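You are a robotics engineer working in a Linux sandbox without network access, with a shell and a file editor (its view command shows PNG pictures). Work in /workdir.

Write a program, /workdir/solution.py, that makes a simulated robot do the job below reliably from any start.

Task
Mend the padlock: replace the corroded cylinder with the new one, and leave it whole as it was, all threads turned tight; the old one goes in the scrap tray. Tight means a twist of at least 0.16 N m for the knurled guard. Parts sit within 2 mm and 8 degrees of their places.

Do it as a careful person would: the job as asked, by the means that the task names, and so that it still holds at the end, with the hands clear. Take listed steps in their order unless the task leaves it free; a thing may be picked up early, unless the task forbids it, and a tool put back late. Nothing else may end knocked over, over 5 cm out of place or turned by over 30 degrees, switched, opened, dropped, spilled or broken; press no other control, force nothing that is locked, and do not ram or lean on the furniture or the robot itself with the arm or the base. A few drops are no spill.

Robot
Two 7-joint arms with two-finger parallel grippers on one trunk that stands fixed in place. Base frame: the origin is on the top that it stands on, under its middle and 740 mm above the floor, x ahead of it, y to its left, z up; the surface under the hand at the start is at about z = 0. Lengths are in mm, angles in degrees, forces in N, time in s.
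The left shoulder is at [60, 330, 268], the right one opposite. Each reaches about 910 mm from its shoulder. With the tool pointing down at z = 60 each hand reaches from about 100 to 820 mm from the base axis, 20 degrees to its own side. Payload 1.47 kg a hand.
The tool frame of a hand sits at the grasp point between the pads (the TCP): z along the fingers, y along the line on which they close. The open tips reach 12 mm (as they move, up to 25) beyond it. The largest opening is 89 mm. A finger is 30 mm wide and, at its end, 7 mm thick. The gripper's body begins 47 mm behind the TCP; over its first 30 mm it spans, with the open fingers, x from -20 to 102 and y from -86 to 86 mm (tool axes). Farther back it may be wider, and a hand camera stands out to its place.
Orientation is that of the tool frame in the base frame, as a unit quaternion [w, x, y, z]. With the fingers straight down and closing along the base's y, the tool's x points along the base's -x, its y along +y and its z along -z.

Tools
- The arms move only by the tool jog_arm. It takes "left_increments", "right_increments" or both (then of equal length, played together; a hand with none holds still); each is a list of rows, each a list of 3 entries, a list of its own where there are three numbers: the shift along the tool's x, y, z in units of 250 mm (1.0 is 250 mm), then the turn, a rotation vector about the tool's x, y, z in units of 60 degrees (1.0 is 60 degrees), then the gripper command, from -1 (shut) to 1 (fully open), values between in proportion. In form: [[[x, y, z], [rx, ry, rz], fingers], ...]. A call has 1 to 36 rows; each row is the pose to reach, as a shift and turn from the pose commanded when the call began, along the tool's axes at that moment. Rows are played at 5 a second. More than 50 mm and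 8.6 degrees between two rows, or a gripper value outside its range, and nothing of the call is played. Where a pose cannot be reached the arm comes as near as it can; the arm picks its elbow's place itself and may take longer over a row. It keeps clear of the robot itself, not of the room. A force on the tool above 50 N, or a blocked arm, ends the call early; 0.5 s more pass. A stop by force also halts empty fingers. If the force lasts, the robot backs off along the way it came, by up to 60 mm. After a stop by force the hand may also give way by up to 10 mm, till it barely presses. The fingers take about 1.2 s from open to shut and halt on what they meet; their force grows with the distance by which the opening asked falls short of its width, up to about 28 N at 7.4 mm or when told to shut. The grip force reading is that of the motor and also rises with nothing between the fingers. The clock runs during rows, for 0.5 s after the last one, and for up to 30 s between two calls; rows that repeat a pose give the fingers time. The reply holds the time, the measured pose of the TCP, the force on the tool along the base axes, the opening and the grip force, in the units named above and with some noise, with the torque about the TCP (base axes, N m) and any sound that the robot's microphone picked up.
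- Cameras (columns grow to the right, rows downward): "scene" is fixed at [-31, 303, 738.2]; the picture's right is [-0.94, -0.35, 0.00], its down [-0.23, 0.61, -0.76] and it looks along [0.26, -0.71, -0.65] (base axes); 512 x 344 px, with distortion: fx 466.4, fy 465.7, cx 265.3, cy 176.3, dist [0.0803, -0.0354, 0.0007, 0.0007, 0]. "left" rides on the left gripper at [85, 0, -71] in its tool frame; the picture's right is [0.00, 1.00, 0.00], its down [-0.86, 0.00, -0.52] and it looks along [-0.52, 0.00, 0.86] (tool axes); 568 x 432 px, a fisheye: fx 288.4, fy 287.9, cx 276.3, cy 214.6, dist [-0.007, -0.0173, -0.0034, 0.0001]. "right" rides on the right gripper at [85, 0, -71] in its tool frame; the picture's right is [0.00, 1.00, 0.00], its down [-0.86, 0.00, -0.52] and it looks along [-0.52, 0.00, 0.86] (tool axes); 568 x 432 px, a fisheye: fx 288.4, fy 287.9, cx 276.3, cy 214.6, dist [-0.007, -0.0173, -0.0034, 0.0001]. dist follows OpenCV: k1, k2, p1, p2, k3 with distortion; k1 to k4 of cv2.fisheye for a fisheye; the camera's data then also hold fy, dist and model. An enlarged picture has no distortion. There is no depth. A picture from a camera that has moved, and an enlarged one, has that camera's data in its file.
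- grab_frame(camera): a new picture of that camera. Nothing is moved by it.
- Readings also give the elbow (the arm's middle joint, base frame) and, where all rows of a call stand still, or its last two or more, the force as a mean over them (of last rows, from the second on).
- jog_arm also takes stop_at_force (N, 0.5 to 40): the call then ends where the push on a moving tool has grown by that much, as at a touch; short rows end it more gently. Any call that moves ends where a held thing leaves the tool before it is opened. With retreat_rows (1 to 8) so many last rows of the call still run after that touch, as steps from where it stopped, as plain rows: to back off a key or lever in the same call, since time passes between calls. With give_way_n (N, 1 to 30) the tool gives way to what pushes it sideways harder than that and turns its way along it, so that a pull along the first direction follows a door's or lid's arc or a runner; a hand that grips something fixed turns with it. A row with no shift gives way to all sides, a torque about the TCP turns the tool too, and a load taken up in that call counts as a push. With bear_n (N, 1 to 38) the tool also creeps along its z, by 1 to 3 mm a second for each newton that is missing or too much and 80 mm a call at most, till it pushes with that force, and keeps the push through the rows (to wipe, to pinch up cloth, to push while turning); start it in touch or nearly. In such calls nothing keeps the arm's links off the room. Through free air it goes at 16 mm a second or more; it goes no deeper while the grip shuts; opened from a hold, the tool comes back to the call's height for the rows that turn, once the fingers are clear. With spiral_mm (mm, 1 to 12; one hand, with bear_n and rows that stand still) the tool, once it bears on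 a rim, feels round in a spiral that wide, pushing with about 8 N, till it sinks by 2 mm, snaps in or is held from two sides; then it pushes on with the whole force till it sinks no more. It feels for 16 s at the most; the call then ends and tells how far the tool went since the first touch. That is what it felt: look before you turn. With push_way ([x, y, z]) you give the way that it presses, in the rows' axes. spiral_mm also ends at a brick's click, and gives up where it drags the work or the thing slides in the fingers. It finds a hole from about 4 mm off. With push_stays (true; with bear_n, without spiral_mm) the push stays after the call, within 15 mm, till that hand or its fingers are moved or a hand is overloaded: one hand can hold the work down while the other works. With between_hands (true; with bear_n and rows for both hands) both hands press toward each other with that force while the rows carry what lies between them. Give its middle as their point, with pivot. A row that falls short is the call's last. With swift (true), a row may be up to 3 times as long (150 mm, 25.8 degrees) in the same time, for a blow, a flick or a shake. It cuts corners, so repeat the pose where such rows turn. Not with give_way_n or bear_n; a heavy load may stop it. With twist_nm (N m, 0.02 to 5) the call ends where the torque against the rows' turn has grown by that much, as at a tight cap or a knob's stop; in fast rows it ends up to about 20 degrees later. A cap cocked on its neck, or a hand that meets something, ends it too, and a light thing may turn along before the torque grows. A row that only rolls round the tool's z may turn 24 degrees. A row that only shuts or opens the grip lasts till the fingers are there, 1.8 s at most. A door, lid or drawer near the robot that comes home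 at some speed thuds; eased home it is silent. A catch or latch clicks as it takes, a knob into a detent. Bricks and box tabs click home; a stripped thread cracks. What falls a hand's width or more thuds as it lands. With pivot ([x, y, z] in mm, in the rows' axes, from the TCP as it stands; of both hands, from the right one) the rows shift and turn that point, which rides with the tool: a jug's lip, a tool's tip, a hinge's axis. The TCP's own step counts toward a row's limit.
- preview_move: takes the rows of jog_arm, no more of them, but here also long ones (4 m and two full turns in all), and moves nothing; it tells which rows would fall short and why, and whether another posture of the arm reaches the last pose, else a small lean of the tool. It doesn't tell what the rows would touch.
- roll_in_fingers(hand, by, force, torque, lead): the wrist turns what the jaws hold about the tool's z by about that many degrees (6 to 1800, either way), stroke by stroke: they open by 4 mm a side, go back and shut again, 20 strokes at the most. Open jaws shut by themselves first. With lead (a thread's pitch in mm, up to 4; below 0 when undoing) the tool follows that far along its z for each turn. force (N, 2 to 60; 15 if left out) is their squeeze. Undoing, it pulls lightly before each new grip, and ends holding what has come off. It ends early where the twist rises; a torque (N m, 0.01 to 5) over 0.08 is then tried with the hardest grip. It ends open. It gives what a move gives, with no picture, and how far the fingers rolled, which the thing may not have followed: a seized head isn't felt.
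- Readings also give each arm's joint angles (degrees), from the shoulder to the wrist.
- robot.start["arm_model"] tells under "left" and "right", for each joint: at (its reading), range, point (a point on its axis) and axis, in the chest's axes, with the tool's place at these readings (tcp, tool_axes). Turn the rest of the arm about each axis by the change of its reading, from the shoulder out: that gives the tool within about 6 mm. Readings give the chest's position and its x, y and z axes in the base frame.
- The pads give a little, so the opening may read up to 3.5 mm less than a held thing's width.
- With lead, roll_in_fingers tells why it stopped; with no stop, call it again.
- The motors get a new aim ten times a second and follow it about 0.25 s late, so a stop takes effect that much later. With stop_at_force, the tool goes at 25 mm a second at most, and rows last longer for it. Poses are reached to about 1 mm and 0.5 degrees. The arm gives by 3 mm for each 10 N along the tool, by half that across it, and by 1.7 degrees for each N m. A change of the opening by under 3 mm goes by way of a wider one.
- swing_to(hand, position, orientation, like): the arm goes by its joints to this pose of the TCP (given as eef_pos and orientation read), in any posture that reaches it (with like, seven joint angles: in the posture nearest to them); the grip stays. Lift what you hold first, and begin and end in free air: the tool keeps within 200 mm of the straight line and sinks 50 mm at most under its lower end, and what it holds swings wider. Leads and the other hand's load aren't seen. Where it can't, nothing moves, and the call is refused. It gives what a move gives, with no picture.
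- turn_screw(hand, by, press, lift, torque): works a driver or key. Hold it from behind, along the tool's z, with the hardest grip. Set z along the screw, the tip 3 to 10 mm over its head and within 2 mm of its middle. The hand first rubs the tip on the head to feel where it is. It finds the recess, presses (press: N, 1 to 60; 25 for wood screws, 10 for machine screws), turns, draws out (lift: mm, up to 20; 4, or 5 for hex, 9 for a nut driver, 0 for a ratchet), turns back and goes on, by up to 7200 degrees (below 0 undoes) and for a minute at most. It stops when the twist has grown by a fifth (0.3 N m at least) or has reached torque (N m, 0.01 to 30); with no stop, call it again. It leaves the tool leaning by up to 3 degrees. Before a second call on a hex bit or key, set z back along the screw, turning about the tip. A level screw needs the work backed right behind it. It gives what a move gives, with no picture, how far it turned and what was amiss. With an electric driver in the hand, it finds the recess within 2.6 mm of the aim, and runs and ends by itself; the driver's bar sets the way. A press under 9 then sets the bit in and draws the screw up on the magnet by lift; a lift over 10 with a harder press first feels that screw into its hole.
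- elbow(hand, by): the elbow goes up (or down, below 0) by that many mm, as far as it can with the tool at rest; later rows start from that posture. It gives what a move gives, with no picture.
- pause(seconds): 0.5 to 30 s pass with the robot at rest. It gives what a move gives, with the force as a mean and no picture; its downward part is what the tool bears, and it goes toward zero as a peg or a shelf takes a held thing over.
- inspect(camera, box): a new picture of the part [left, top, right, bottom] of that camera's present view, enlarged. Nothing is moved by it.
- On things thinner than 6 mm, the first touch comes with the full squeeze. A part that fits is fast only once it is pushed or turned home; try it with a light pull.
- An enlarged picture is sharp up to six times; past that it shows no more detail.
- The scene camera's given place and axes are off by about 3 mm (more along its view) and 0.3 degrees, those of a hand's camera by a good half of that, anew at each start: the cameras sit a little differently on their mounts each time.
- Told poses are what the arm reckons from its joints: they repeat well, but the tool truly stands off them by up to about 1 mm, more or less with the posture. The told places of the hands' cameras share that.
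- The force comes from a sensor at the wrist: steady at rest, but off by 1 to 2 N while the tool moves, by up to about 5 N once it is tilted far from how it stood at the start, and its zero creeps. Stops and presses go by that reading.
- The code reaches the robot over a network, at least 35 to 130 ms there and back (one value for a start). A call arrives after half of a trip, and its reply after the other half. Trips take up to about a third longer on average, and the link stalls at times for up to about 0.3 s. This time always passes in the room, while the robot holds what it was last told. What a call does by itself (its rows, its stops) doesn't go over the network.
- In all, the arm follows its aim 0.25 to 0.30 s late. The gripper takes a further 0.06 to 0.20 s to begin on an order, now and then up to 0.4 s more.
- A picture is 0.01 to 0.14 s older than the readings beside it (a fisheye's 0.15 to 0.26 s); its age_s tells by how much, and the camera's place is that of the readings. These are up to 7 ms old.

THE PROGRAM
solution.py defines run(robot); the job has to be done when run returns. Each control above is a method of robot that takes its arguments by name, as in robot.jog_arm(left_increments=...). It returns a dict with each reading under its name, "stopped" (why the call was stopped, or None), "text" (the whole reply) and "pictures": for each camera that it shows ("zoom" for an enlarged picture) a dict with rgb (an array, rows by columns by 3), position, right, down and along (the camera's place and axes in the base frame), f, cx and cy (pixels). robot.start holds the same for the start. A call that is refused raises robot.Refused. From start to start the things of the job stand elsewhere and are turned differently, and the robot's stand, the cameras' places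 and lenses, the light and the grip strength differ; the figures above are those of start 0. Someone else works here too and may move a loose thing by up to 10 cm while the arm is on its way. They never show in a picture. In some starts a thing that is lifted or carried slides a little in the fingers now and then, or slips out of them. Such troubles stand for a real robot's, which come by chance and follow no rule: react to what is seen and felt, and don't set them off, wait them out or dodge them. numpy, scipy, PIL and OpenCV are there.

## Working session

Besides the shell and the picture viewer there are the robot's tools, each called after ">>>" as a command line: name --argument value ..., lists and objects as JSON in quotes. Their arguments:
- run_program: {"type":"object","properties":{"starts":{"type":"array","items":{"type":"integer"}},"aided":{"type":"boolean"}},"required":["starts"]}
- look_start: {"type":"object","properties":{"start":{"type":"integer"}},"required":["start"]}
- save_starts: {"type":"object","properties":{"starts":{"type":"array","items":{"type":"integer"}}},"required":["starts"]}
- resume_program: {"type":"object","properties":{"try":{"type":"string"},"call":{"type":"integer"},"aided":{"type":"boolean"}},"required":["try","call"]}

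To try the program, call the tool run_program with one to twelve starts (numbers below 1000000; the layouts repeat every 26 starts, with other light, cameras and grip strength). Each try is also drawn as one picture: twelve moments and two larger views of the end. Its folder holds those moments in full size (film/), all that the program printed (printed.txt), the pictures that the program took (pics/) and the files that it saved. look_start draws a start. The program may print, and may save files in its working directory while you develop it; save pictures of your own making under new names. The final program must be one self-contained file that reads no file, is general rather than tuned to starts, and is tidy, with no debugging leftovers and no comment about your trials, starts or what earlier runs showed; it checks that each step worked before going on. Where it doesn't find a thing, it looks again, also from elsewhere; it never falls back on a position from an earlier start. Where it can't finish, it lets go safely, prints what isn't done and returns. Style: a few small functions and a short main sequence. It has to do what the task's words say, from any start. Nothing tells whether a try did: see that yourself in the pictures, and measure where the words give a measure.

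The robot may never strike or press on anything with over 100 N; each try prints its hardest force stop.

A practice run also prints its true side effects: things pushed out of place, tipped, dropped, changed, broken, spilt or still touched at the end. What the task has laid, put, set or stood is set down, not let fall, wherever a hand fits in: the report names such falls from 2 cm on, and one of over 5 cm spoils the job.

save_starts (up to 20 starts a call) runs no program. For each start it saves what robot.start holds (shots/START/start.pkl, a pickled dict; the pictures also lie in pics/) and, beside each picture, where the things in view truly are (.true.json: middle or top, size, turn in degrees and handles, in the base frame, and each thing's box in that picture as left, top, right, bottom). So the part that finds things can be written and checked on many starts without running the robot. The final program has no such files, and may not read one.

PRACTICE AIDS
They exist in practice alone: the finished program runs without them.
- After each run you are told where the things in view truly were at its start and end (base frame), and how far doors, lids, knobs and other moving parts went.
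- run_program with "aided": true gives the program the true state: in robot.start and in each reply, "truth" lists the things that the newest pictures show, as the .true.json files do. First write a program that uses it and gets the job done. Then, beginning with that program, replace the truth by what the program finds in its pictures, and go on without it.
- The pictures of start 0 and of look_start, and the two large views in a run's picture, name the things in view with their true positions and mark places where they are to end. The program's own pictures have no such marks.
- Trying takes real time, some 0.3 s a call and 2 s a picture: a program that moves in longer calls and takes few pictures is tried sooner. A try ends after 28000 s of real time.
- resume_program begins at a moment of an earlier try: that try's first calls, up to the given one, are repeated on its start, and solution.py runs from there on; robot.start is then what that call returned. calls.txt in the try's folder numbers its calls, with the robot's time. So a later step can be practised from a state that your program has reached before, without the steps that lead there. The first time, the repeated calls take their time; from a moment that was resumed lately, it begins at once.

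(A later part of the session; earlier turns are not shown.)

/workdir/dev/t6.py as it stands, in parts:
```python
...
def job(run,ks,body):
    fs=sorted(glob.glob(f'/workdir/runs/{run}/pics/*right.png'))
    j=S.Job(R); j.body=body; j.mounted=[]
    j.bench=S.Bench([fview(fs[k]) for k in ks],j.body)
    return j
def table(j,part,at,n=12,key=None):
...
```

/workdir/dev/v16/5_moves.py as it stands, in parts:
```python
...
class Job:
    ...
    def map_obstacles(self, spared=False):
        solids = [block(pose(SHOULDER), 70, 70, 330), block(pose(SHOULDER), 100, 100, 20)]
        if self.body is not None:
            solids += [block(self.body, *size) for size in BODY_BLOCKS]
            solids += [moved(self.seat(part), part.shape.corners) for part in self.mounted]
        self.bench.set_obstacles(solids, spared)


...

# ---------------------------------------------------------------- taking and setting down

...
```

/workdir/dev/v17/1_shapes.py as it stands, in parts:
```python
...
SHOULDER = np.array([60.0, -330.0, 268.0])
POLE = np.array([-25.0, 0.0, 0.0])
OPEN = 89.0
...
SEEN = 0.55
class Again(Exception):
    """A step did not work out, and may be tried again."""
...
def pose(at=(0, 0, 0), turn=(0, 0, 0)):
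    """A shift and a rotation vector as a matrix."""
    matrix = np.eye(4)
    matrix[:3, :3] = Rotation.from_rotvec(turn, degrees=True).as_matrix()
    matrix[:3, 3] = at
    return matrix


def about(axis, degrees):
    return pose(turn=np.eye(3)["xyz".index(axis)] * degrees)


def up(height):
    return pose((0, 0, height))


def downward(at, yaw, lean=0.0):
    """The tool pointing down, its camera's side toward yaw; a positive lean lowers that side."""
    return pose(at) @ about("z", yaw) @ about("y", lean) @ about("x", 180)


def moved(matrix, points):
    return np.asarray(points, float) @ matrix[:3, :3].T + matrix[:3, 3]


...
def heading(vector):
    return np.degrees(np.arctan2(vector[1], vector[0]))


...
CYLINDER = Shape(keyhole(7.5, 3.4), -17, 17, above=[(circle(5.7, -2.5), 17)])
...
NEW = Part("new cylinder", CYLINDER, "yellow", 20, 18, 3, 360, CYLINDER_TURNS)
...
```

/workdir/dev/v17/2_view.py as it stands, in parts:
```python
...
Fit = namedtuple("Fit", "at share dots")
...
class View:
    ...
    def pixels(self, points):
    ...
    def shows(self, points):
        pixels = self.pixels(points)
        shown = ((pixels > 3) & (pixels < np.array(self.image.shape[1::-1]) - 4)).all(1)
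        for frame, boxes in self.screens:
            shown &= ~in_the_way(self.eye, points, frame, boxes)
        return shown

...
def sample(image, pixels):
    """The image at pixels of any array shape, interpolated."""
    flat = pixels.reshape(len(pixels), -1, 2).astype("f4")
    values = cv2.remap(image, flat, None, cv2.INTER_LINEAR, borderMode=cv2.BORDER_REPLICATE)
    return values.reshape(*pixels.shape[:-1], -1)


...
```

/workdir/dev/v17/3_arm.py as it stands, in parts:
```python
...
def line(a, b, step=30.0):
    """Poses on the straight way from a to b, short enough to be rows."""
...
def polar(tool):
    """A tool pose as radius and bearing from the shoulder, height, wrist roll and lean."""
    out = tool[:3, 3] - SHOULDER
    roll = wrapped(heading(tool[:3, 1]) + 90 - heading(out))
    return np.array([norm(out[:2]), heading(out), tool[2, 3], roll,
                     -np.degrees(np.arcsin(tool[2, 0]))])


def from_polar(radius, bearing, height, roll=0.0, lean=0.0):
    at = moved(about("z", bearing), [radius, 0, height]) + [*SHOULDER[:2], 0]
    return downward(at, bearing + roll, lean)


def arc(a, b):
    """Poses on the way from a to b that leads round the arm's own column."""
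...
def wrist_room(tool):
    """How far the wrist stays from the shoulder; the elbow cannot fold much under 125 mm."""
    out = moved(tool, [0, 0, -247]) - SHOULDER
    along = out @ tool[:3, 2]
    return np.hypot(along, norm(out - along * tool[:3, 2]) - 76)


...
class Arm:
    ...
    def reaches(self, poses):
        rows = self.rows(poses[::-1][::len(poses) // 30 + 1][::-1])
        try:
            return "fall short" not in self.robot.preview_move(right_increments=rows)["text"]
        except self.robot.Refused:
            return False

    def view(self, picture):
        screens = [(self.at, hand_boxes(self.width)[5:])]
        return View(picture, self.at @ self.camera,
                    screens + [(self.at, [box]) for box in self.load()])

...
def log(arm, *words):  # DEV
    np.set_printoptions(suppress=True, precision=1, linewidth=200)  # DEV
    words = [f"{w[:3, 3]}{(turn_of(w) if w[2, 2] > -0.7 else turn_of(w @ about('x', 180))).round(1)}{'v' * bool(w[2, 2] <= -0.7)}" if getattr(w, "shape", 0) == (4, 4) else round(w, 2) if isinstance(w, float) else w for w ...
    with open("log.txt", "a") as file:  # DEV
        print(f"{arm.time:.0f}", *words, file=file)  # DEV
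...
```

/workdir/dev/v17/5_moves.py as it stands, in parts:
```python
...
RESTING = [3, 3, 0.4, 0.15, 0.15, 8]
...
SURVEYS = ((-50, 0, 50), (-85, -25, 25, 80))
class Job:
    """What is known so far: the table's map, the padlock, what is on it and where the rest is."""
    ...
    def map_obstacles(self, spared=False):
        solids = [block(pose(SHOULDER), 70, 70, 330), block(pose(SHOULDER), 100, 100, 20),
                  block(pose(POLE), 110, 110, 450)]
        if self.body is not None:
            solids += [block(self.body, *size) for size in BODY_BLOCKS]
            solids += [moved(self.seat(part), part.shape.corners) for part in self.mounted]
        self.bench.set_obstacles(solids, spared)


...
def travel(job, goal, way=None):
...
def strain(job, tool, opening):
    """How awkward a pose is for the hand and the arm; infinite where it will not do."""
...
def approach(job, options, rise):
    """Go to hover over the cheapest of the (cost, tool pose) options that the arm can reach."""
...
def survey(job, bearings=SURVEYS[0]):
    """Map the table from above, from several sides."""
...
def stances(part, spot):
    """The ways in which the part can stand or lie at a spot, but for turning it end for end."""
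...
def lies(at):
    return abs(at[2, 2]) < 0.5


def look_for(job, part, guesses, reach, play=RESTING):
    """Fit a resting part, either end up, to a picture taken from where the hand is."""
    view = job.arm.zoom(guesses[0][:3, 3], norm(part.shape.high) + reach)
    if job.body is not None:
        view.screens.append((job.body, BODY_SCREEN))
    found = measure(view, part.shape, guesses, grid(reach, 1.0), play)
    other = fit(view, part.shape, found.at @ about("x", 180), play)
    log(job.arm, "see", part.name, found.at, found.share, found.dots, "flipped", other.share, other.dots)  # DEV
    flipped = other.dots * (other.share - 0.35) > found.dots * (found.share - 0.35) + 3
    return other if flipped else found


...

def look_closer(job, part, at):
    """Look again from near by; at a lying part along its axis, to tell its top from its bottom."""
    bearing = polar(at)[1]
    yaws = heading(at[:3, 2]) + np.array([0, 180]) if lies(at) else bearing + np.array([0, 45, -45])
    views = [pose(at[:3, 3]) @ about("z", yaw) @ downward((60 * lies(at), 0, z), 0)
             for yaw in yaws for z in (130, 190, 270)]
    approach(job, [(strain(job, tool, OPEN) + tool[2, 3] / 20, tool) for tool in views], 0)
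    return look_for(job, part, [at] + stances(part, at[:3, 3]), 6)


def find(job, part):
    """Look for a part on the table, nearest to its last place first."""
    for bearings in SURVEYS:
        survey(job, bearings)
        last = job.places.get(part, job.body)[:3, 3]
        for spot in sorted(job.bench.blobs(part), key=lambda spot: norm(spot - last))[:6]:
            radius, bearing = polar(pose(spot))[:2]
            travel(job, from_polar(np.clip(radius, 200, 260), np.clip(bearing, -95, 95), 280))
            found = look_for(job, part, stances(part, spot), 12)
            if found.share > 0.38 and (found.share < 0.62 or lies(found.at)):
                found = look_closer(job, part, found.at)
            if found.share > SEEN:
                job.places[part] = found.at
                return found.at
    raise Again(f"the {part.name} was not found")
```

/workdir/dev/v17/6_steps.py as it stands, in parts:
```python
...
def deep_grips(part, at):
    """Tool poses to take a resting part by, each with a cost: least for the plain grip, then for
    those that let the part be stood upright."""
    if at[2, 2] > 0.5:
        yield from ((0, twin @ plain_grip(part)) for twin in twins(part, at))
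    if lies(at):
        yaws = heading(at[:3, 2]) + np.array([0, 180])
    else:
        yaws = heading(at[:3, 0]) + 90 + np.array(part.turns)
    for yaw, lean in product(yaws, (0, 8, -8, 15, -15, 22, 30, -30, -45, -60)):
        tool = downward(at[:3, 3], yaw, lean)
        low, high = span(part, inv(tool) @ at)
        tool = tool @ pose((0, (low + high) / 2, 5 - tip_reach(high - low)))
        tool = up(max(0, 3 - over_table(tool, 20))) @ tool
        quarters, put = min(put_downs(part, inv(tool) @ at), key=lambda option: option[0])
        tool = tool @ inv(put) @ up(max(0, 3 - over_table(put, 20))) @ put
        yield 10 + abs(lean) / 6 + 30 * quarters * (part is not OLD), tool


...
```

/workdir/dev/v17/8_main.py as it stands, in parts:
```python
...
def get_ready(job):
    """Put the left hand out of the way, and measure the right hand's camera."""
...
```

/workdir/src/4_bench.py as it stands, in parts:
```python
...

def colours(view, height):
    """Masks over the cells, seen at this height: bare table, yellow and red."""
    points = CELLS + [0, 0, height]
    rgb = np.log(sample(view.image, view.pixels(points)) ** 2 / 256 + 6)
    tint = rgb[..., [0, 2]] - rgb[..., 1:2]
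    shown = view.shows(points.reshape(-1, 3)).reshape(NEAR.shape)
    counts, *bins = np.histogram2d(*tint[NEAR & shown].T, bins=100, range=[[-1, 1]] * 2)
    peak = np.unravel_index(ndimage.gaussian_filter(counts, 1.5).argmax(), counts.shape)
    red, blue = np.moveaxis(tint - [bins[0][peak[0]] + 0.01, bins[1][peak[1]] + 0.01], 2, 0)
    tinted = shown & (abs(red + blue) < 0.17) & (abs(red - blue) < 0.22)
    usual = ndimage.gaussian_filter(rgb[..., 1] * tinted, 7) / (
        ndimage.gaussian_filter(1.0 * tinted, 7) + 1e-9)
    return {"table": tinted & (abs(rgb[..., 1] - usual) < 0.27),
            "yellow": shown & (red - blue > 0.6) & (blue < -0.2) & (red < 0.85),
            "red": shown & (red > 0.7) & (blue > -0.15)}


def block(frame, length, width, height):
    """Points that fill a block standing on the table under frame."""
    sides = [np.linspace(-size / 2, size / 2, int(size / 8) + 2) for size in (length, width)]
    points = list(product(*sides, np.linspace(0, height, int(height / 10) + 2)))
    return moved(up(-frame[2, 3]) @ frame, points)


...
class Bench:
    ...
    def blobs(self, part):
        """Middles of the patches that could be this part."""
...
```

View /workdir/dev/a.png

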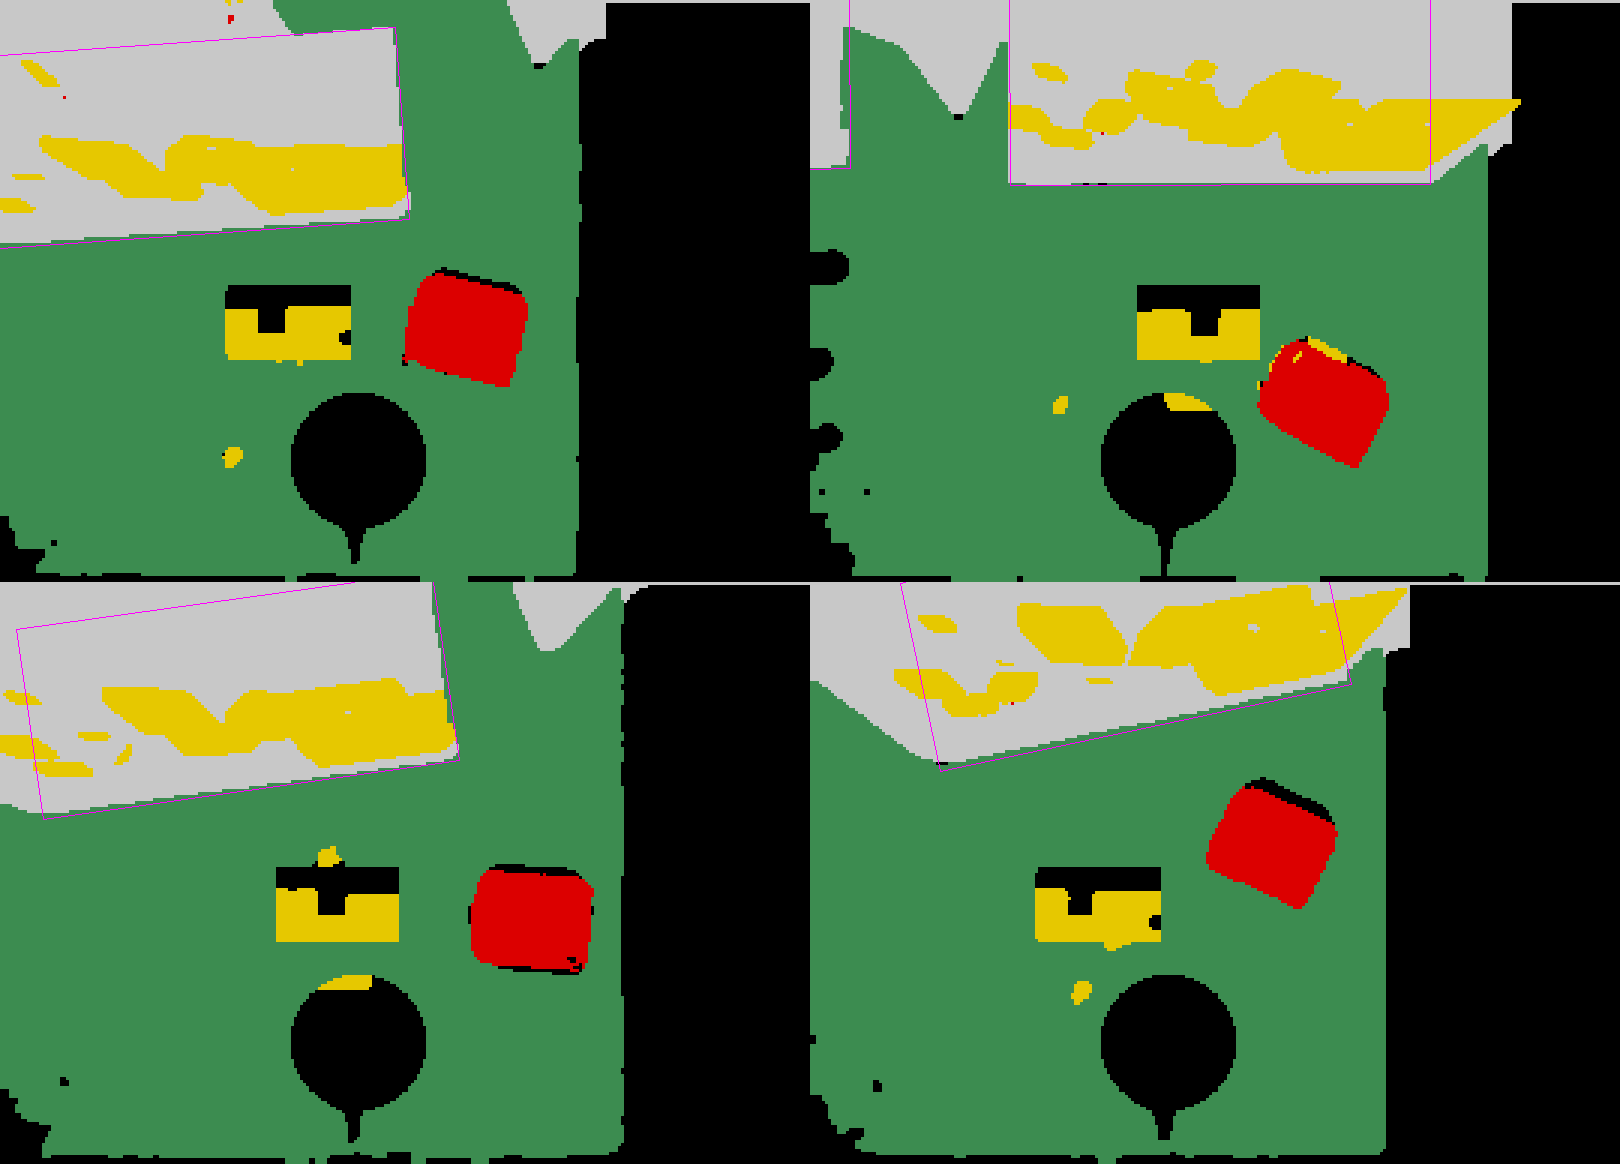

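```bash
cd /workdir && python3 - <<'E'
p='src/5_moves.py'; s=open(p).read()
s=s.replace('''                  block(pose(POLE), 110, 110, 450)]''','''                  block(pose(), 140, 100, 130), block(pose(MAST), 80, 40, 450)]''')
s=s.replace('''def look_for(job, part, guesses, reach, play=RESTING):''','''def is_brass(view, at):
    """Whether the cylinder seen at this pose has the colour of new brass."""
    points = moved(at, list(product((-5, -2.5, 0), (-2.5, 0, 2.5), range(-14, 15, 2))))
    rgb = log_colours(view, points)[view.shows(points)]
    return len(rgb) > 0 and np.median(rgb[:, 1] - rgb[:, 2]) > 0.47


def look_for(job, part, guesses, reach, play=RESTING):''')
s=s.replace('''    flipped = other.dots''','''    if part.shape is CYLINDER and is_brass(view, found.at) != (part is NEW):
        log(job.arm, "wrong colour")  # DEV
        return Fit(found.at, 0.0, 0)
    flipped = other.dots''')
open(p,'w').write(s)
p='src/1_shapes.py'; s=open(p).read()
s=s.replace('POLE = np.array([-25.0, 0.0, 0.0])','MAST = np.array([-35.0, 0.0, 0.0])')
open(p,'w').write(s)
p='src/4_bench.py'; s=open(p).read()
s=s.replace('''def colours(view, height):''','''def log_colours(view, points):
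    return np.log(sample(view.image, view.pixels(points)) ** 2 / 256 + 6)


def colours(view, height):''')
s=s.replace('''    rgb = np.log(sample(view.image, view.pixels(points)) ** 2 / 256 + 6)
    tint''','''    rgb = log_colours(view, points)
    tint''')
open(p,'w').write(s)
E
sh dev/build.sh; cd dev; cat > t10.py <<'E'
from t6 import *
fs=sorted(glob.glob('/workdir/runs/018_start11/pics/*right.png'))
print([(k,f[-13:-10]) for k,f in enumerate(fs)])
j=job('018_start11',(17,18,19),S.pose((197.8,-260,100),(0,0,-90)))
table(j,S.NEW,S.pose((107.5,-242.3,17),(0,0,16.2)),16,key=lambda r:(r[-1]+r[1],-r[0]))
E
python3 t10.py
```

```text
[(0, '000'), (1, '001'), (2, '014'), (3, '019'), (4, '023'), (5, '033'), (6, '038'), (7, '043'), (8, '079'), (9, '083'), (10, '088'), (11, '187'), (12, '191'), (13, '195'), (14, '237'), (15, '241'), (16, '246'), (17, '256'), (18, '260'), (19, '265'), (20, '275'), (21, '280'), (22, '284'), (23, '295'), (24, '299'), (25, '303'), (26, '314'), (27, '318'), (28, '322'), (29, '333'), (30, '337'), (31, '341'), (32, '352'), (33, '356'), (34, '360'), (35, '371'), (36, '375'), (37, '379')]
5.5 13.7 [105.2  64.4  35.5  41.8  22. ] 116 0 [ 172.8 -226.5   66. ] 20.5
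9.1 21.7 [105.2  64.4  42.5  41.8  22. ] 117 0 [ 172.8 -219.    66. ] 14.8
3.2 15.0 [107.1  65.3  34.3  40.9  30. ] 150 4 [  5.  -20.  244.6] inf
2.7 15.0 [ 107.1   65.3   34.3 -139.1  -30. ] 150 2 [  95.  -295.   126.2] inf
2.3 23.0 [107.1  65.3  41.3  40.9  30. ] 151 4 [  5.  -20.  244.6] inf
2.3 23.0 [ 107.1   65.3   41.3 -139.1  -30. ] 151 2 [  95.  -295.   135.9] inf
0.2 12.5 [104.6  62.6  36.3  21.1  15. ] 96 0 [ 172.8 -219.    66. ] inf
0.2 13.7 [106.8  63.   35.5  20.7  22. ] 128 0 [ 172.8 -219.    56.6] inf
0.2 15.0 [109.1  63.5  34.3  20.2  30. ] 164 0 [ 172.8 -219.    56.6] inf
0.2 20.5 [104.6  62.6  43.3  21.1  15. ] 98 0 [ 172.8 -219.    66. ] inf
0.2 21.7 [106.8  63.   42.5  20.7  22. ] 129 0 [ 172.8 -219.    66. ] inf
0.2 23.0 [109.1  63.5  41.3  20.2  30. ] 165 0 [ 172.8 -219.    66. ] inf
0.0 0 [99.7 61.6 41.  44.6 -0. ] 31 3 [  71.7 -302.8  194.1] inf
0.0 10.0 [99.8 61.6 37.  44.6 -0. ] 29 3 [  71.7 -302.8  194.1] inf
0.0 11.3 [101.7  62.7  36.8  43.5   8. ] 58 4 [  25.  -295.   262.1] inf
0.0 11.3 [97.8 60.4 36.8 45.8 -8. ] 9 0 [ 172.8 -248.8   66. ] inf
```

```bash
cd /workdir && grep -n -i "option\|grasp new" runs/016_start11/printed.txt | cut -c1-200 | tail -22; grep -h "option" runs/018_start19/log.txt runs/018_start9/log.txt | cut -c1-160
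```

```text
9:64 option -21.61 [ 204.2 -108.2   30.3][-0.2  0.4 57. ]v [264.6  57.   30.3   0.1   0.4] 190.64 True
56:294 option -20.7 [  83.5 -109.5   31.2][-0.2  0.2 83.8]v [221.7  83.9  31.2  -0.1   0.3] 147.2 True
64:353 option 0.0 [ 253.9 -432.9   53. ][ -0.  -0. -28.]v [219.5 -27.9  53.   -0.   -0. ] 146.85 True
72:381 option 29.41 [ 101.5 -234.5   33.9][-33.5  16.1 125.2]v [104.1  66.5  33.9  62.2  30. ] 127.75 False
73:381 option 32.18 [ 101.5 -234.5   33.9][-13.4 -28.  -50. ]v [ 104.1   66.5   33.9 -117.8  -30. ] 127.75 False
74:381 option 38.0 [ 102.9 -225.7   28.5][105.4 -79.   60.8] [ 112.7   67.7   28.5 -141.4  -60. ] 275.14 False
77:402 option 29.15 [ 101.9 -234.4   33.8][-33.4  16.2 124.8]v [104.3  66.3  33.8  62.   30. ] 128.17 False
78:402 option 31.95 [ 101.9 -234.4   33.8][-13.5 -27.9 -50.4]v [ 104.3   66.3   33.8 -118.   -30. ] 128.17 False
79:402 option 39.08 [ 103.3 -225.7   28.5][105.  -79.4  60.6] [ 112.9   67.5   28.5 -141.6  -60. ] 275.53 True
81:419 grasp new cylinder [ 101.9 -224.6   28.4][103.9 -80.3  59.9] 19.8 19.98 [-0.1  0.3  0.4]
83:420 option -12.43 [237.6  -2.   29.1][138.6 -38.6  79.9] [373.   61.6  29.1 -92.7 -59.9] 381.96 True
87:426 option -12.43 [237.6  -2.   29.1][138.6 -38.6  79.9] [373.   61.6  29.1 -92.7 -59.9] 381.96 True
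92:460 option 10.17 [252.8 -10.8  36.9][-0.  -0.  82.7]v [372.9  58.9  36.9  23.8  -0. ] 297.37 True
94:473 grasp new cylinder [253.6 -10.2  37.3][ 0.2 -0.1 82. ]v 14.7 14.94 [-0.1  0.2  0.2]
96:474 option -17.52 [155.3  13.6  36.9][ 0.1 -0.3 29.3]v [356.6  74.5  36.9 -45.2  -0.3] 280.0 True
101:513 option 0.0 [156.   13.1  40.7][-0.  -0.1 96.3]v [356.3  74.4  40.7  21.9  -0.1] 280.6 True
103:525 grasp new cylinder [156.1  12.9  40.3][-0.3 -0.1 98. ]v 19.8 19.96 [-0.3  0.3  0. ]
112:572 option 0.0 [  84.6 -107.7   29.4][  0.   -0.1 103.9]v [223.6  83.7  29.4  20.2  -0.1] 147.46 True
159:799 option 0.0 [ 204.5 -107.9   29.7][-0.   0.  56.9]v [265.   57.   29.7  -0.    0. ] 189.26 True
60 option 221 -13.52 [ 324.6 -468.3   29.7][  0.1   0.3 -27.6]v [298.6 -27.6  29.7   0.    0.3] 223.87 True
233 option 229 -14.8 [203.9 -59.8  29.4][-0.6  1.  61.9]v [306.1  62.   29.4  -0.    1.1] 235.19 True
293 option 27 8.53 [ 192.  -435.7   53.2][ -0.1  -0.3 -38.8]v [169.1 -38.7  53.2  -0.1  -0.3] 97.36 True
356 option 28 13.82 [  68.  -200.1   35.4][-10.9  20.1  56.3]v [130.1  86.5  35.4 -29.4  22. ] 146.5 True
373 option 178 -12.65 [ 161.5 -130.7   34.4][-3.3 19.6 18.9]v [223.6  63.   34.4 -43.9  19.8] 217.75 True
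417 option 100 1.11 [ 157.  -131.6   40.9][ -0.    0.1 131.1]v [220.8  64.   40.9  67.1   0. ] 146.46 True
494 option 83 0.0 [205.2 -60.1  29.2][-0.  -0.  89.2]v [306.5  61.7  29.2  27.5  -0. ] 230.52 True
532 option 60 0.0 [144.7 -41.2  29.3][ 0.  -0.1 89.1]v [300.9  73.6  29.3  15.4  -0. ] 224.85 True
753 option 44 0.0 [ 324.5 -468.4   29.5][ -0.   -0.1 -27.8]v [298.5 -27.6  29.5  -0.2  -0.1] 222.38 True
57 option 388 -12.24 [ 252.4 -540.6   30.6][  0.2   0.5 -47.6]v [285.3 -47.6  30.6   0.    0.6] 211.91 True
228 option 336 -11.96 [ 275.7 -108.2   31.1][-0.5  1.2 45.8]v [309.4  45.8  31.1  -0.    1.2] 239.02 True
287 option 36 7.5 [ 116.9 -494.6   52.4][  14.9    9.9 -112. ]v [174.1 -70.9  52.4 -41.8  15.2] 157.49 True
414 option 44 13.67 [ 118.1 -214.    35.4][-15.1  18.4  77.9]v [129.7  63.4  35.4  15.6  22. ] 151.64 True
430 option 150 -14.64 [ 185.7 -147.6   35.2][-12.2  23.3  54.5]v [221.5  55.4  35.2  -0.   25.3] 259.28 True
468 option 133 0.16 [ 181.2 -154.1   40.7][ 0.   0.1 54.3]v [213.6  55.4  40.7  -1.2   0. ] 139.2 True
533 option 108 0.0 [ 276.7 -107.8   29. ][-0.   0.   5.3]v [310.4  45.7  29.  -40.5   0. ] 234.7 True
576 option 9 7.07 [ 295.2 -251.6  141.4][-0.  -0.  63.4]v [247.9  18.4 141.4  45.   -0. ] 209.85 True
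582 option 78 4.68 [ 294.5 -251.2   30.1][ -0.1  -0.1 157.1]v [247.3  18.6  30.1 138.6   0.1] 171.07 True
822 option 41 0.0 [ 252.5 -540.8   29.9][ -0.   -0.1 -47.4]v [285.4 -47.6  29.9   0.2  -0.1] 209.34 True
```

View /workdir/runs/016_start11/film.png

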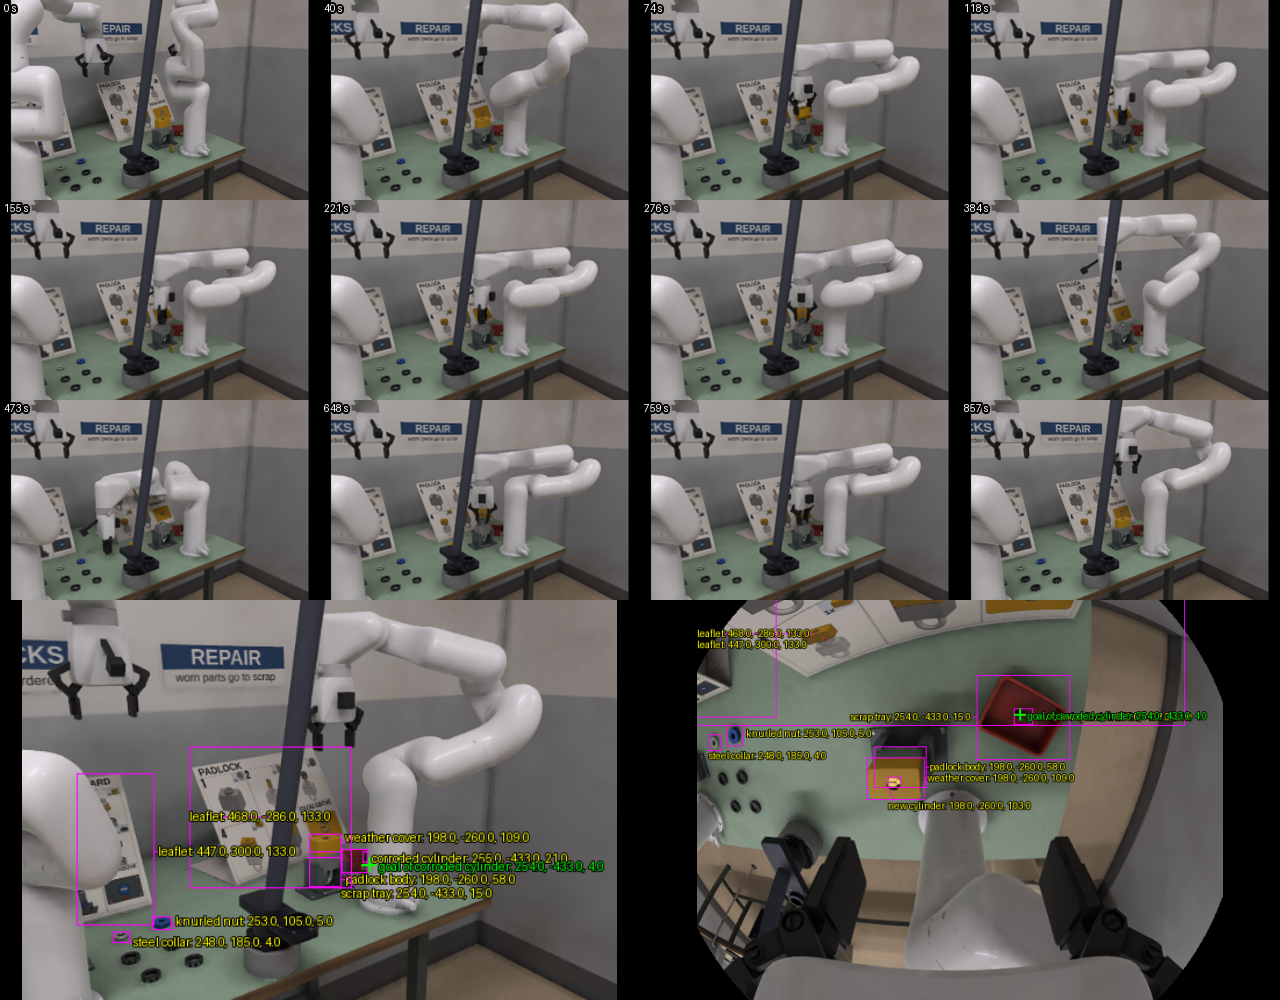

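```bash
cd /workdir && cat dev/scratch.sh && cat > dev/s1.py <<'E'
def run(robot):
    job = Job(robot); arm = job.arm
    get_ready(job)
    for goal in (downward((60, -90, 250), 90), downward((0, -60, 250), 90), downward((-20, -20, 250), 90), downward((20, -10, 100), 90), downward((0, 0, 60), 90), downward((-35, 0, 300), 90)):
        way = arc(arm.at, goal)
        rows = arm.rows(way[::-1][::len(way) // 30 + 1][::-1])
        print(goal[:3, 3], robot.preview_move(right_increments=rows)["text"][:420])
    travel(job, from_polar(200, 62, 280))
    at = pose((107.5, -242.3, 17), (0, 0, 16.2))
    for yaw in heading(at[:3, 0]) + 90 + np.arange(0, 360, 22.5):
        out = ""
        for lean in (-60, -45, -37, -30, -22, -15, 0, 15, 18, 22, 26, 30, 36):
            tool = downward(at[:3, 3] + [0, 0, 4], yaw, lean) @ up(-18)
            if wrist_room(tool) < 60:
                out += f" {lean}:."
                continue
            top = up(280 - tool[2, 3]) @ tool
            way = arc(arm.at, up(130) @ tool) + line(up(130) @ tool, tool)
            out += f" {lean}:{'Y' if arm.reaches(way) else 'n'}{wrist_room(tool):.0f}"
        print(round(polar(tool)[3]), out)
E
sh dev/scratch.sh dev/s1.py
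```

```text
# usage: sh dev/scratch.sh file  -> solution.py = library + file
cd /workdir; cat src/[0-9]*.py $1 > solution.py
```

>>> run_program --starts '[11]'

```text
start 11: the program ran to its end; ended at 29 s after 139 calls; force stops 0; side effects: none; picture: runs/019_start11/film.png
truly, at the start (base frame, mm): new cylinder middle [108.0, -243.0, 17.0], turned 16.0 degrees; knurled guard middle [198.0, -260.0, 112.0], turned -90.0 degrees; weather cover middle [198.0, -260.0, 109.0], turned -90.0 degrees; corroded cylinder middle [198.0, -260.0, 103.0], turned -90.0 degrees; scrap top [254.0, -433.0, 4.0], turned -114.0 degrees; leaflet middle [468.0, -286.0, 133.0], turned -78.0 degrees; scrap tray middle [254.0, -433.0, 15.0], turned -114.0 degrees; knurled nut middle [253.0, 105.0, 5.0], turned -90.0 degrees; padlock body middle [198.0, -260.0, 58.0], turned -90.0 degrees; steel collar middle [248.0, 185.0, 4.0], turned -90.0 degrees; leaflet middle [447.0, 300.0, 133.0], turned -90.0 degrees; number dial middle [158.0, 120.0, 4.0], turned 10.0 degrees
truly, at the end (base frame, mm): new cylinder middle [108.0, -243.0, 17.0], turned 16.0 degrees; knurled guard middle [198.0, -260.0, 112.0], turned -90.0 degrees; weather cover middle [198.0, -260.0, 109.0], turned -90.0 degrees; corroded cylinder middle [198.0, -260.0, 103.0], turned -90.0 degrees; scrap top [254.0, -433.0, 4.0], turned -114.0 degrees; padlock body middle [198.0, -260.0, 58.0], turned -90.0 degrees; leaflet middle [447.0, 300.0, 133.0], turned -90.0 degrees; leaflet middle [468.0, -286.0, 133.0], turned -78.0 degrees; number dial middle [83.0, 110.0, 4.0], turned 80.0 degrees; number dial middle [158.0, 120.0, 4.0], turned 10.0 degrees; knurled nut middle [253.0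, 105.0, 5.0], turned -90.0 degrees; scrap tray middle [254.0, -433.0, 15.0], turned -114.0 degrees; steel collar middle [248.0, 185.0, 4.0], turned -90.0 degrees; number dial middle [83.0, 185.0, 4.0], turned -40.0 degrees; number dial middle [158.0, 195.0, 4.0], turned 175.0 degrees
[ 60. -90. 250.] every row is in reach
[  0. -60. 250.] every row is in reach
[-20. -20. 250.] right hand would fall short: row 19, 20, 21 (row 19: the arm would meet the robot's body; short by 9.0 mm and 1.0 degrees; no clear posture reaches the last pose from here)
[ 20. -10. 100.] right hand would fall short: row 19, 20, 21 (row 19: the arm would meet the robot's body; short by 9.0 mm and 1.0 degrees; no clear posture reaches the last pose from here)
[ 0.  0. 60.] right hand would fall short: row 19, 20, 21, 22 (row 19: the arm would meet the robot's body; short by 9.0 mm and 1.0 degrees; no clear posture reaches the last pose from here)
[-35.   0. 300.] right hand would fall short: row 20, 21, 22 (row 20: the arm would meet the robot's body; short by 12.0 mm and 2.0 degrees; no clear posture reaches the last pose from here)
41  -60:n141 -45:n78 -37:. -30:. -22:. -15:. 0:. 15:n86 18:n99 22:n116 26:n132 30:n149 36:n175
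62  -60:n176 -45:n116 -37:n86 -30:n61 -22:. -15:. 0:. 15:n71 18:n81 22:n96 26:n112 30:n127 36:n151
84  -60:n213 -45:n154 -37:n123 -30:n97 -22:n70 -15:. 0:. 15:. 18:. 22:n70 26:n84 30:n98 36:n120
106  -60:n246 -45:n187 -37:n154 -30:n126 -22:n96 -15:n70 0:. 15:. 18:. 22:. 26:. 30:n63 36:n83
130  -60:n273 -45:n212 -37:n178 -30:n149 -22:n115 -15:n86 0:. 15:. 18:. 22:. 26:. 30:. 36:.
155  -60:n289 -45:Y228 -37:n194 -30:n163 -22:n127 -15:n96 0:. 15:. 18:. 22:. 26:. 30:. 36:.
180  -60:Y295 -45:Y233 -37:Y199 -30:n168 -22:n131 -15:n99 0:. 15:. 18:. 22:n75 26:. 30:. 36:.
-155  -60:n290 -45:Y228 -37:n194 -30:n163 -22:n127 -15:n96 0:. 15:. 18:. 22:. 26:. 30:. 36:.
-131  -60:n273 -45:n213 -37:n179 -30:n149 -22:n116 -15:n86 0:. 15:. 18:. 22:. 26:. 30:. 36:.
-107  -60:n247 -45:n188 -37:n155 -30:n127 -22:n96 -15:n71 0:. 15:. 18:. 22:. 26:. 30:n61 36:n82
-84  -60:n214 -45:n155 -37:n124 -30:n98 -22:n70 -15:. 0:. 15:. 18:. 22:n70 26:n83 30:n97 36:n119
-62  -60:n177 -45:n117 -37:n87 -30:n63 -22:. -15:. 0:. 15:n70 18:n81 22:n96 26:n111 30:n126 36:n150
-41  -60:n142 -45:n79 -37:. -30:. -22:. -15:. 0:. 15:n86 18:n98 22:n115 26:n132 30:n149 36:n174
-21  -60:n115 -45:. -37:. -30:. -22:. -15:. 0:. 15:n96 18:n109 22:n127 26:Y145 30:Y163 36:Y189
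0  -60:n104 -45:. -37:. -30:. -22:n75 -15:. 0:. 15:Y99 18:Y113 22:Y131 26:Y150 30:Y168 36:Y194
20  -60:n114 -45:. -37:. -30:. -22:. -15:. 0:. 15:n96 18:Y109 22:Y127 26:Y145 30:Y163 36:Y190
```

```bash
cd /workdir && python3 - <<'E'
p='src/5_moves.py'; s=open(p).read()
s=s.replace('''        solids = [block(pose(SHOULDER), 70, 70, 330), block(pose(SHOULDER), 100, 100, 20),
                  block(pose(), 140, 100, 130), block(pose(MAST), 80, 40, 450)]''','''        solids = [block(pose(SHOULDER), 70, 70, 330), block(pose(SHOULDER), 100, 100, 20)]''')
old=s[s.index('def look_closer'):s.index('# ---------------------------------------------------------------- taking and setting down')]
new='''def look_closer(job, part, at):
    """Look again from near by; at a lying part along its axis, to tell its top from its bottom."""
    bearing = polar(at)[1]
    yaws = heading(at[:3, 2]) + np.array([0, 180]) if lies(at) else bearing + np.array([0, 45, -45])
    views = [pose(at[:3, 3]) @ about("z", yaw) @ downward((60 * lies(at), 0, z), 0)
             for yaw in yaws for z in (130, 190, 270)]
    options = [(strain(job, tool, OPEN) + tool[2, 3] / 20, tool) for tool in views]
    approach(job, options + [(100, job.arm.at)], 0)
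    return look_for(job, part, [at] + stances(part, at[:3, 3]), 6)


def find(job, part):
    """Look for a part on the table, nearest to its last place first."""
    for bearings in SURVEYS:
        survey(job, bearings)
        last = job.places.get(part, job.body)[:3, 3]
        for spot in sorted(job.bench.blobs(part), key=lambda spot: norm(spot - last))[:6]:
            radius, bearing = polar(pose(spot))[:2]
            views = (from_polar(np.clip(radius, 200, 260), np.clip(bearing, -95, 95), 280),
                     from_polar(200, np.clip(bearing, -60, 60), 330))
            approach(job, enumerate(views), 0)
            found = look_for(job, part, stances(part, spot), 12)
            if found.share > 0.38 and (found.share < 0.62 or lies(found.at)):
                found = look_closer(job, part, found.at)
            if found.share > SEEN:
                job.places[part] = found.at
                return found.at
    raise Again(f"the {part.name} was not found")


'''
s=s.replace(old,new)
s=s.replace("(0, 8, -8, 15, -15, 22, 30, -30, -45, -60)","(0, 8, -8, 15, -15, 22, 30, -30, -37, -45, -60)")
open(p,'w').write(s)
p='src/1_shapes.py'; s=open(p).read()
s=s.replace('MAST = np.array([-35.0, 0.0, 0.0])\n','')
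open(p,'w').write(s)
E
sh dev/build.sh; cd dev; python3 t10.py
```

```text
[(0, '000'), (1, '001'), (2, '014'), (3, '019'), (4, '023'), (5, '033'), (6, '038'), (7, '043'), (8, '079'), (9, '083'), (10, '088'), (11, '187'), (12, '191'), (13, '195'), (14, '237'), (15, '241'), (16, '246'), (17, '256'), (18, '260'), (19, '265'), (20, '275'), (21, '280'), (22, '284'), (23, '295'), (24, '299'), (25, '303'), (26, '314'), (27, '318'), (28, '322'), (29, '333'), (30, '337'), (31, '341'), (32, '352'), (33, '356'), (34, '360'), (35, '371'), (36, '375'), (37, '379')]
5.5 13.7 [105.2  64.4  35.5  41.8  22. ] 116 0 [ 172.8 -226.5   66. ] 20.5
9.1 21.7 [105.2  64.4  42.5  41.8  22. ] 117 0 [ 172.8 -219.    66. ] 14.8
3.2 15.0 [107.1  65.3  34.3  40.9  30. ] 150 4 [  5.  -20.  244.6] inf
2.7 15.0 [ 107.1   65.3   34.3 -139.1  -30. ] 150 2 [  95.  -295.   126.2] inf
2.3 23.0 [107.1  65.3  41.3  40.9  30. ] 151 4 [  5.  -20.  244.6] inf
2.3 23.0 [ 107.1   65.3   41.3 -139.1  -30. ] 151 2 [  95.  -295.   135.9] inf
0.2 12.5 [104.6  62.6  36.3  21.1  15. ] 96 0 [ 172.8 -219.    66. ] inf
0.2 13.7 [106.8  63.   35.5  20.7  22. ] 128 0 [ 172.8 -219.    56.6] inf
0.2 15.0 [109.1  63.5  34.3  20.2  30. ] 164 0 [ 172.8 -219.    56.6] inf
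0.2 20.5 [104.6  62.6  43.3  21.1  15. ] 98 0 [ 172.8 -219.    66. ] inf
0.2 21.7 [106.8  63.   42.5  20.7  22. ] 129 0 [ 172.8 -219.    66. ] inf
0.2 23.0 [109.1  63.5  41.3  20.2  30. ] 165 0 [ 172.8 -219.    66. ] inf
0.0 0 [99.7 61.6 41.  44.6 -0. ] 31 3 [  71.7 -302.8  194.1] inf
0.0 10.0 [99.8 61.6 37.  44.6 -0. ] 29 3 [  71.7 -302.8  194.1] inf
0.0 11.3 [101.7  62.7  36.8  43.5   8. ] 58 4 [  25.  -295.   262.1] inf
0.0 11.3 [97.8 60.4 36.8 45.8 -8. ] 9 0 [ 172.8 -248.8   66. ] infTraceback (most recent call last):
  File "<stdin>", line 4, in <module>
ValueError: substring not found
```

```bash
cd /workdir && grep -n "^# ------" src/*.py && python3 - <<'E'
p='src/5_moves.py'; s=open(p).read()
s=s.replace('''        solids = [block(pose(SHOULDER), 70, 70, 330), block(pose(SHOULDER), 100, 100, 20),
                  block(pose(), 140, 100, 130), block(pose(MAST), 80, 40, 450)]''','''        solids = [block(pose(SHOULDER), 70, 70, 330), block(pose(SHOULDER), 100, 100, 20)]''')
old=s[s.index('def look_closer'):]
new='''def look_closer(job, part, at):
    """Look again from near by; at a lying part along its axis, to tell its top from its bottom."""
    bearing = polar(at)[1]
    yaws = heading(at[:3, 2]) + np.array([0, 180]) if lies(at) else bearing + np.array([0, 45, -45])
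    views = [pose(at[:3, 3]) @ about("z", yaw) @ downward((60 * lies(at), 0, z), 0)
             for yaw in yaws for z in (130, 190, 270)]
    options = [(strain(job, tool, OPEN) + tool[2, 3] / 20, tool) for tool in views]
    approach(job, options + [(100, job.arm.at)], 0)
    return look_for(job, part, [at] + stances(part, at[:3, 3]), 6)


def find(job, part):
    """Look for a part on the table, nearest to its last place first."""
    for bearings in SURVEYS:
        survey(job, bearings)
        last = job.places.get(part, job.body)[:3, 3]
        for spot in sorted(job.bench.blobs(part), key=lambda spot: norm(spot - last))[:6]:
            radius, bearing = polar(pose(spot))[:2]
            views = (from_polar(np.clip(radius, 200, 260), np.clip(bearing, -95, 95), 280),
                     from_polar(200, np.clip(bearing, -60, 60), 330))
            approach(job, enumerate(views), 0)
            found = look_for(job, part, stances(part, spot), 12)
            if found.share > 0.38 and (found.share < 0.62 or lies(found.at)):
                found = look_closer(job, part, found.at)
            if found.share > SEEN:
                job.places[part] = found.at
                return found.at
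    raise Again(f"the {part.name} was not found")


'''
s=s.replace(old,new)
open(p,'w').write(s)
p='src/6_steps.py'; s=open(p).read()
assert "(0, 8, -8, 15, -15, 22, 30, -30, -45, -60)" in s
s=s.replace("(0, 8, -8, 15, -15, 22, 30, -30, -45, -60)","(0, 8, -8, 15, -15, 22, 30, -30, -37, -45, -60)")
open(p,'w').write(s)
p='src/1_shapes.py'; s=open(p).read()
s=s.replace('MAST = np.array([-35.0, 0.0, 0.0])\n','')
open(p,'w').write(s)
E
sh dev/build.sh; grep -n "MAST\|POLE\|is_brass" solution.py; cd dev; python3 t10.py | tail -16
```

```text
src/1_shapes.py:29:# ---------------------------------------------------------------- poses
src/1_shapes.py:73:# ---------------------------------------------------------------- shapes
src/2_view.py:1:# ---------------------------------------------------------------- pictures
src/3_arm.py:1:# ---------------------------------------------------------------- the arm
src/4_bench.py:1:# ---------------------------------------------------------------- the bench
src/5_moves.py:1:# ---------------------------------------------------------------- getting about and finding
src/6_steps.py:1:# ---------------------------------------------------------------- taking and setting down
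src/7_padlock.py:1:# ---------------------------------------------------------------- work on the padlock
src/8_main.py:1:# ---------------------------------------------------------------- the steps
720:def is_brass(view, at):
735:    if part.shape is CYLINDER and is_brass(view, found.at) != (part is NEW):
16.2 17.5 [ 110.3   66.7   31.3 -140.5  -45. ] 214 0 [ 172.8 -219.    66. ] 4.8
15.0 20.0 [ 107.8   70.    28.5 -121.3  -60. ] 249 8 [  94.6 -280.    20. ] 5.3
15.4 20.0 [ 112.7   67.7   28.5 -141.5  -60. ] 275 4 [-54. -30.  36.] 5.7
7.4 15.0 [107.1  65.3  34.3  40.9  30. ] 150 0 [ 172.8 -219.    66. ] 12.9
11.1 17.5 [ 106.1   68.6   31.3 -119.9  -45. ] 189 8 [  94.6 -280.    20. ] 11.1
8.7 15.0 [104.1  66.6  34.3  62.1  30. ] 128 5 [  94.6 -280.    20. ] 14.2
9.6 16.2 [ 105.1   67.6   33.  -118.9  -37. ] 156 8 [  94.6 -280.    20. ] 13.4
16.7 25.5 [ 110.3   66.7   38.3 -140.5  -45. ] 214 0 [ 172.8 -219.    66. ] 4.8
15.3 25.5 [ 106.1   68.6   38.3 -119.9  -45. ] 189 8 [  94.6 -280.    20. ] 4.8
10.5 23.0 [107.1  65.3  41.3  40.9  30. ] 151 0 [ 172.8 -219.    66. ] 8.2
13.5 24.2 [ 105.1   67.6   40.  -118.9  -37. ] 157 8 [  94.6 -280.    20. ] 7.5
17.7 28.0 [ 107.8   70.    35.5 -121.3  -60. ] 248 8 [  86.9 -280.    20. ] 3.8
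8.7 15.0 [ 104.1   66.6   34.3 -117.9  -30. ] 128 8 [  94.6 -280.    20. ] 17.0
11.9 23.0 [104.1  66.6  41.3  62.1  30. ] 129 5 [  94.6 -280.    20. ] 9.3
20.5 28.0 [ 112.7   67.7   35.5 -141.5  -60. ] 274 0 [ 168. -198.   36.] 4.8
5.5 13.7 [105.2  64.4  35.5  41.8  22. ] 116 0 [ 172.8 -226.5   66. ] 20.5
```

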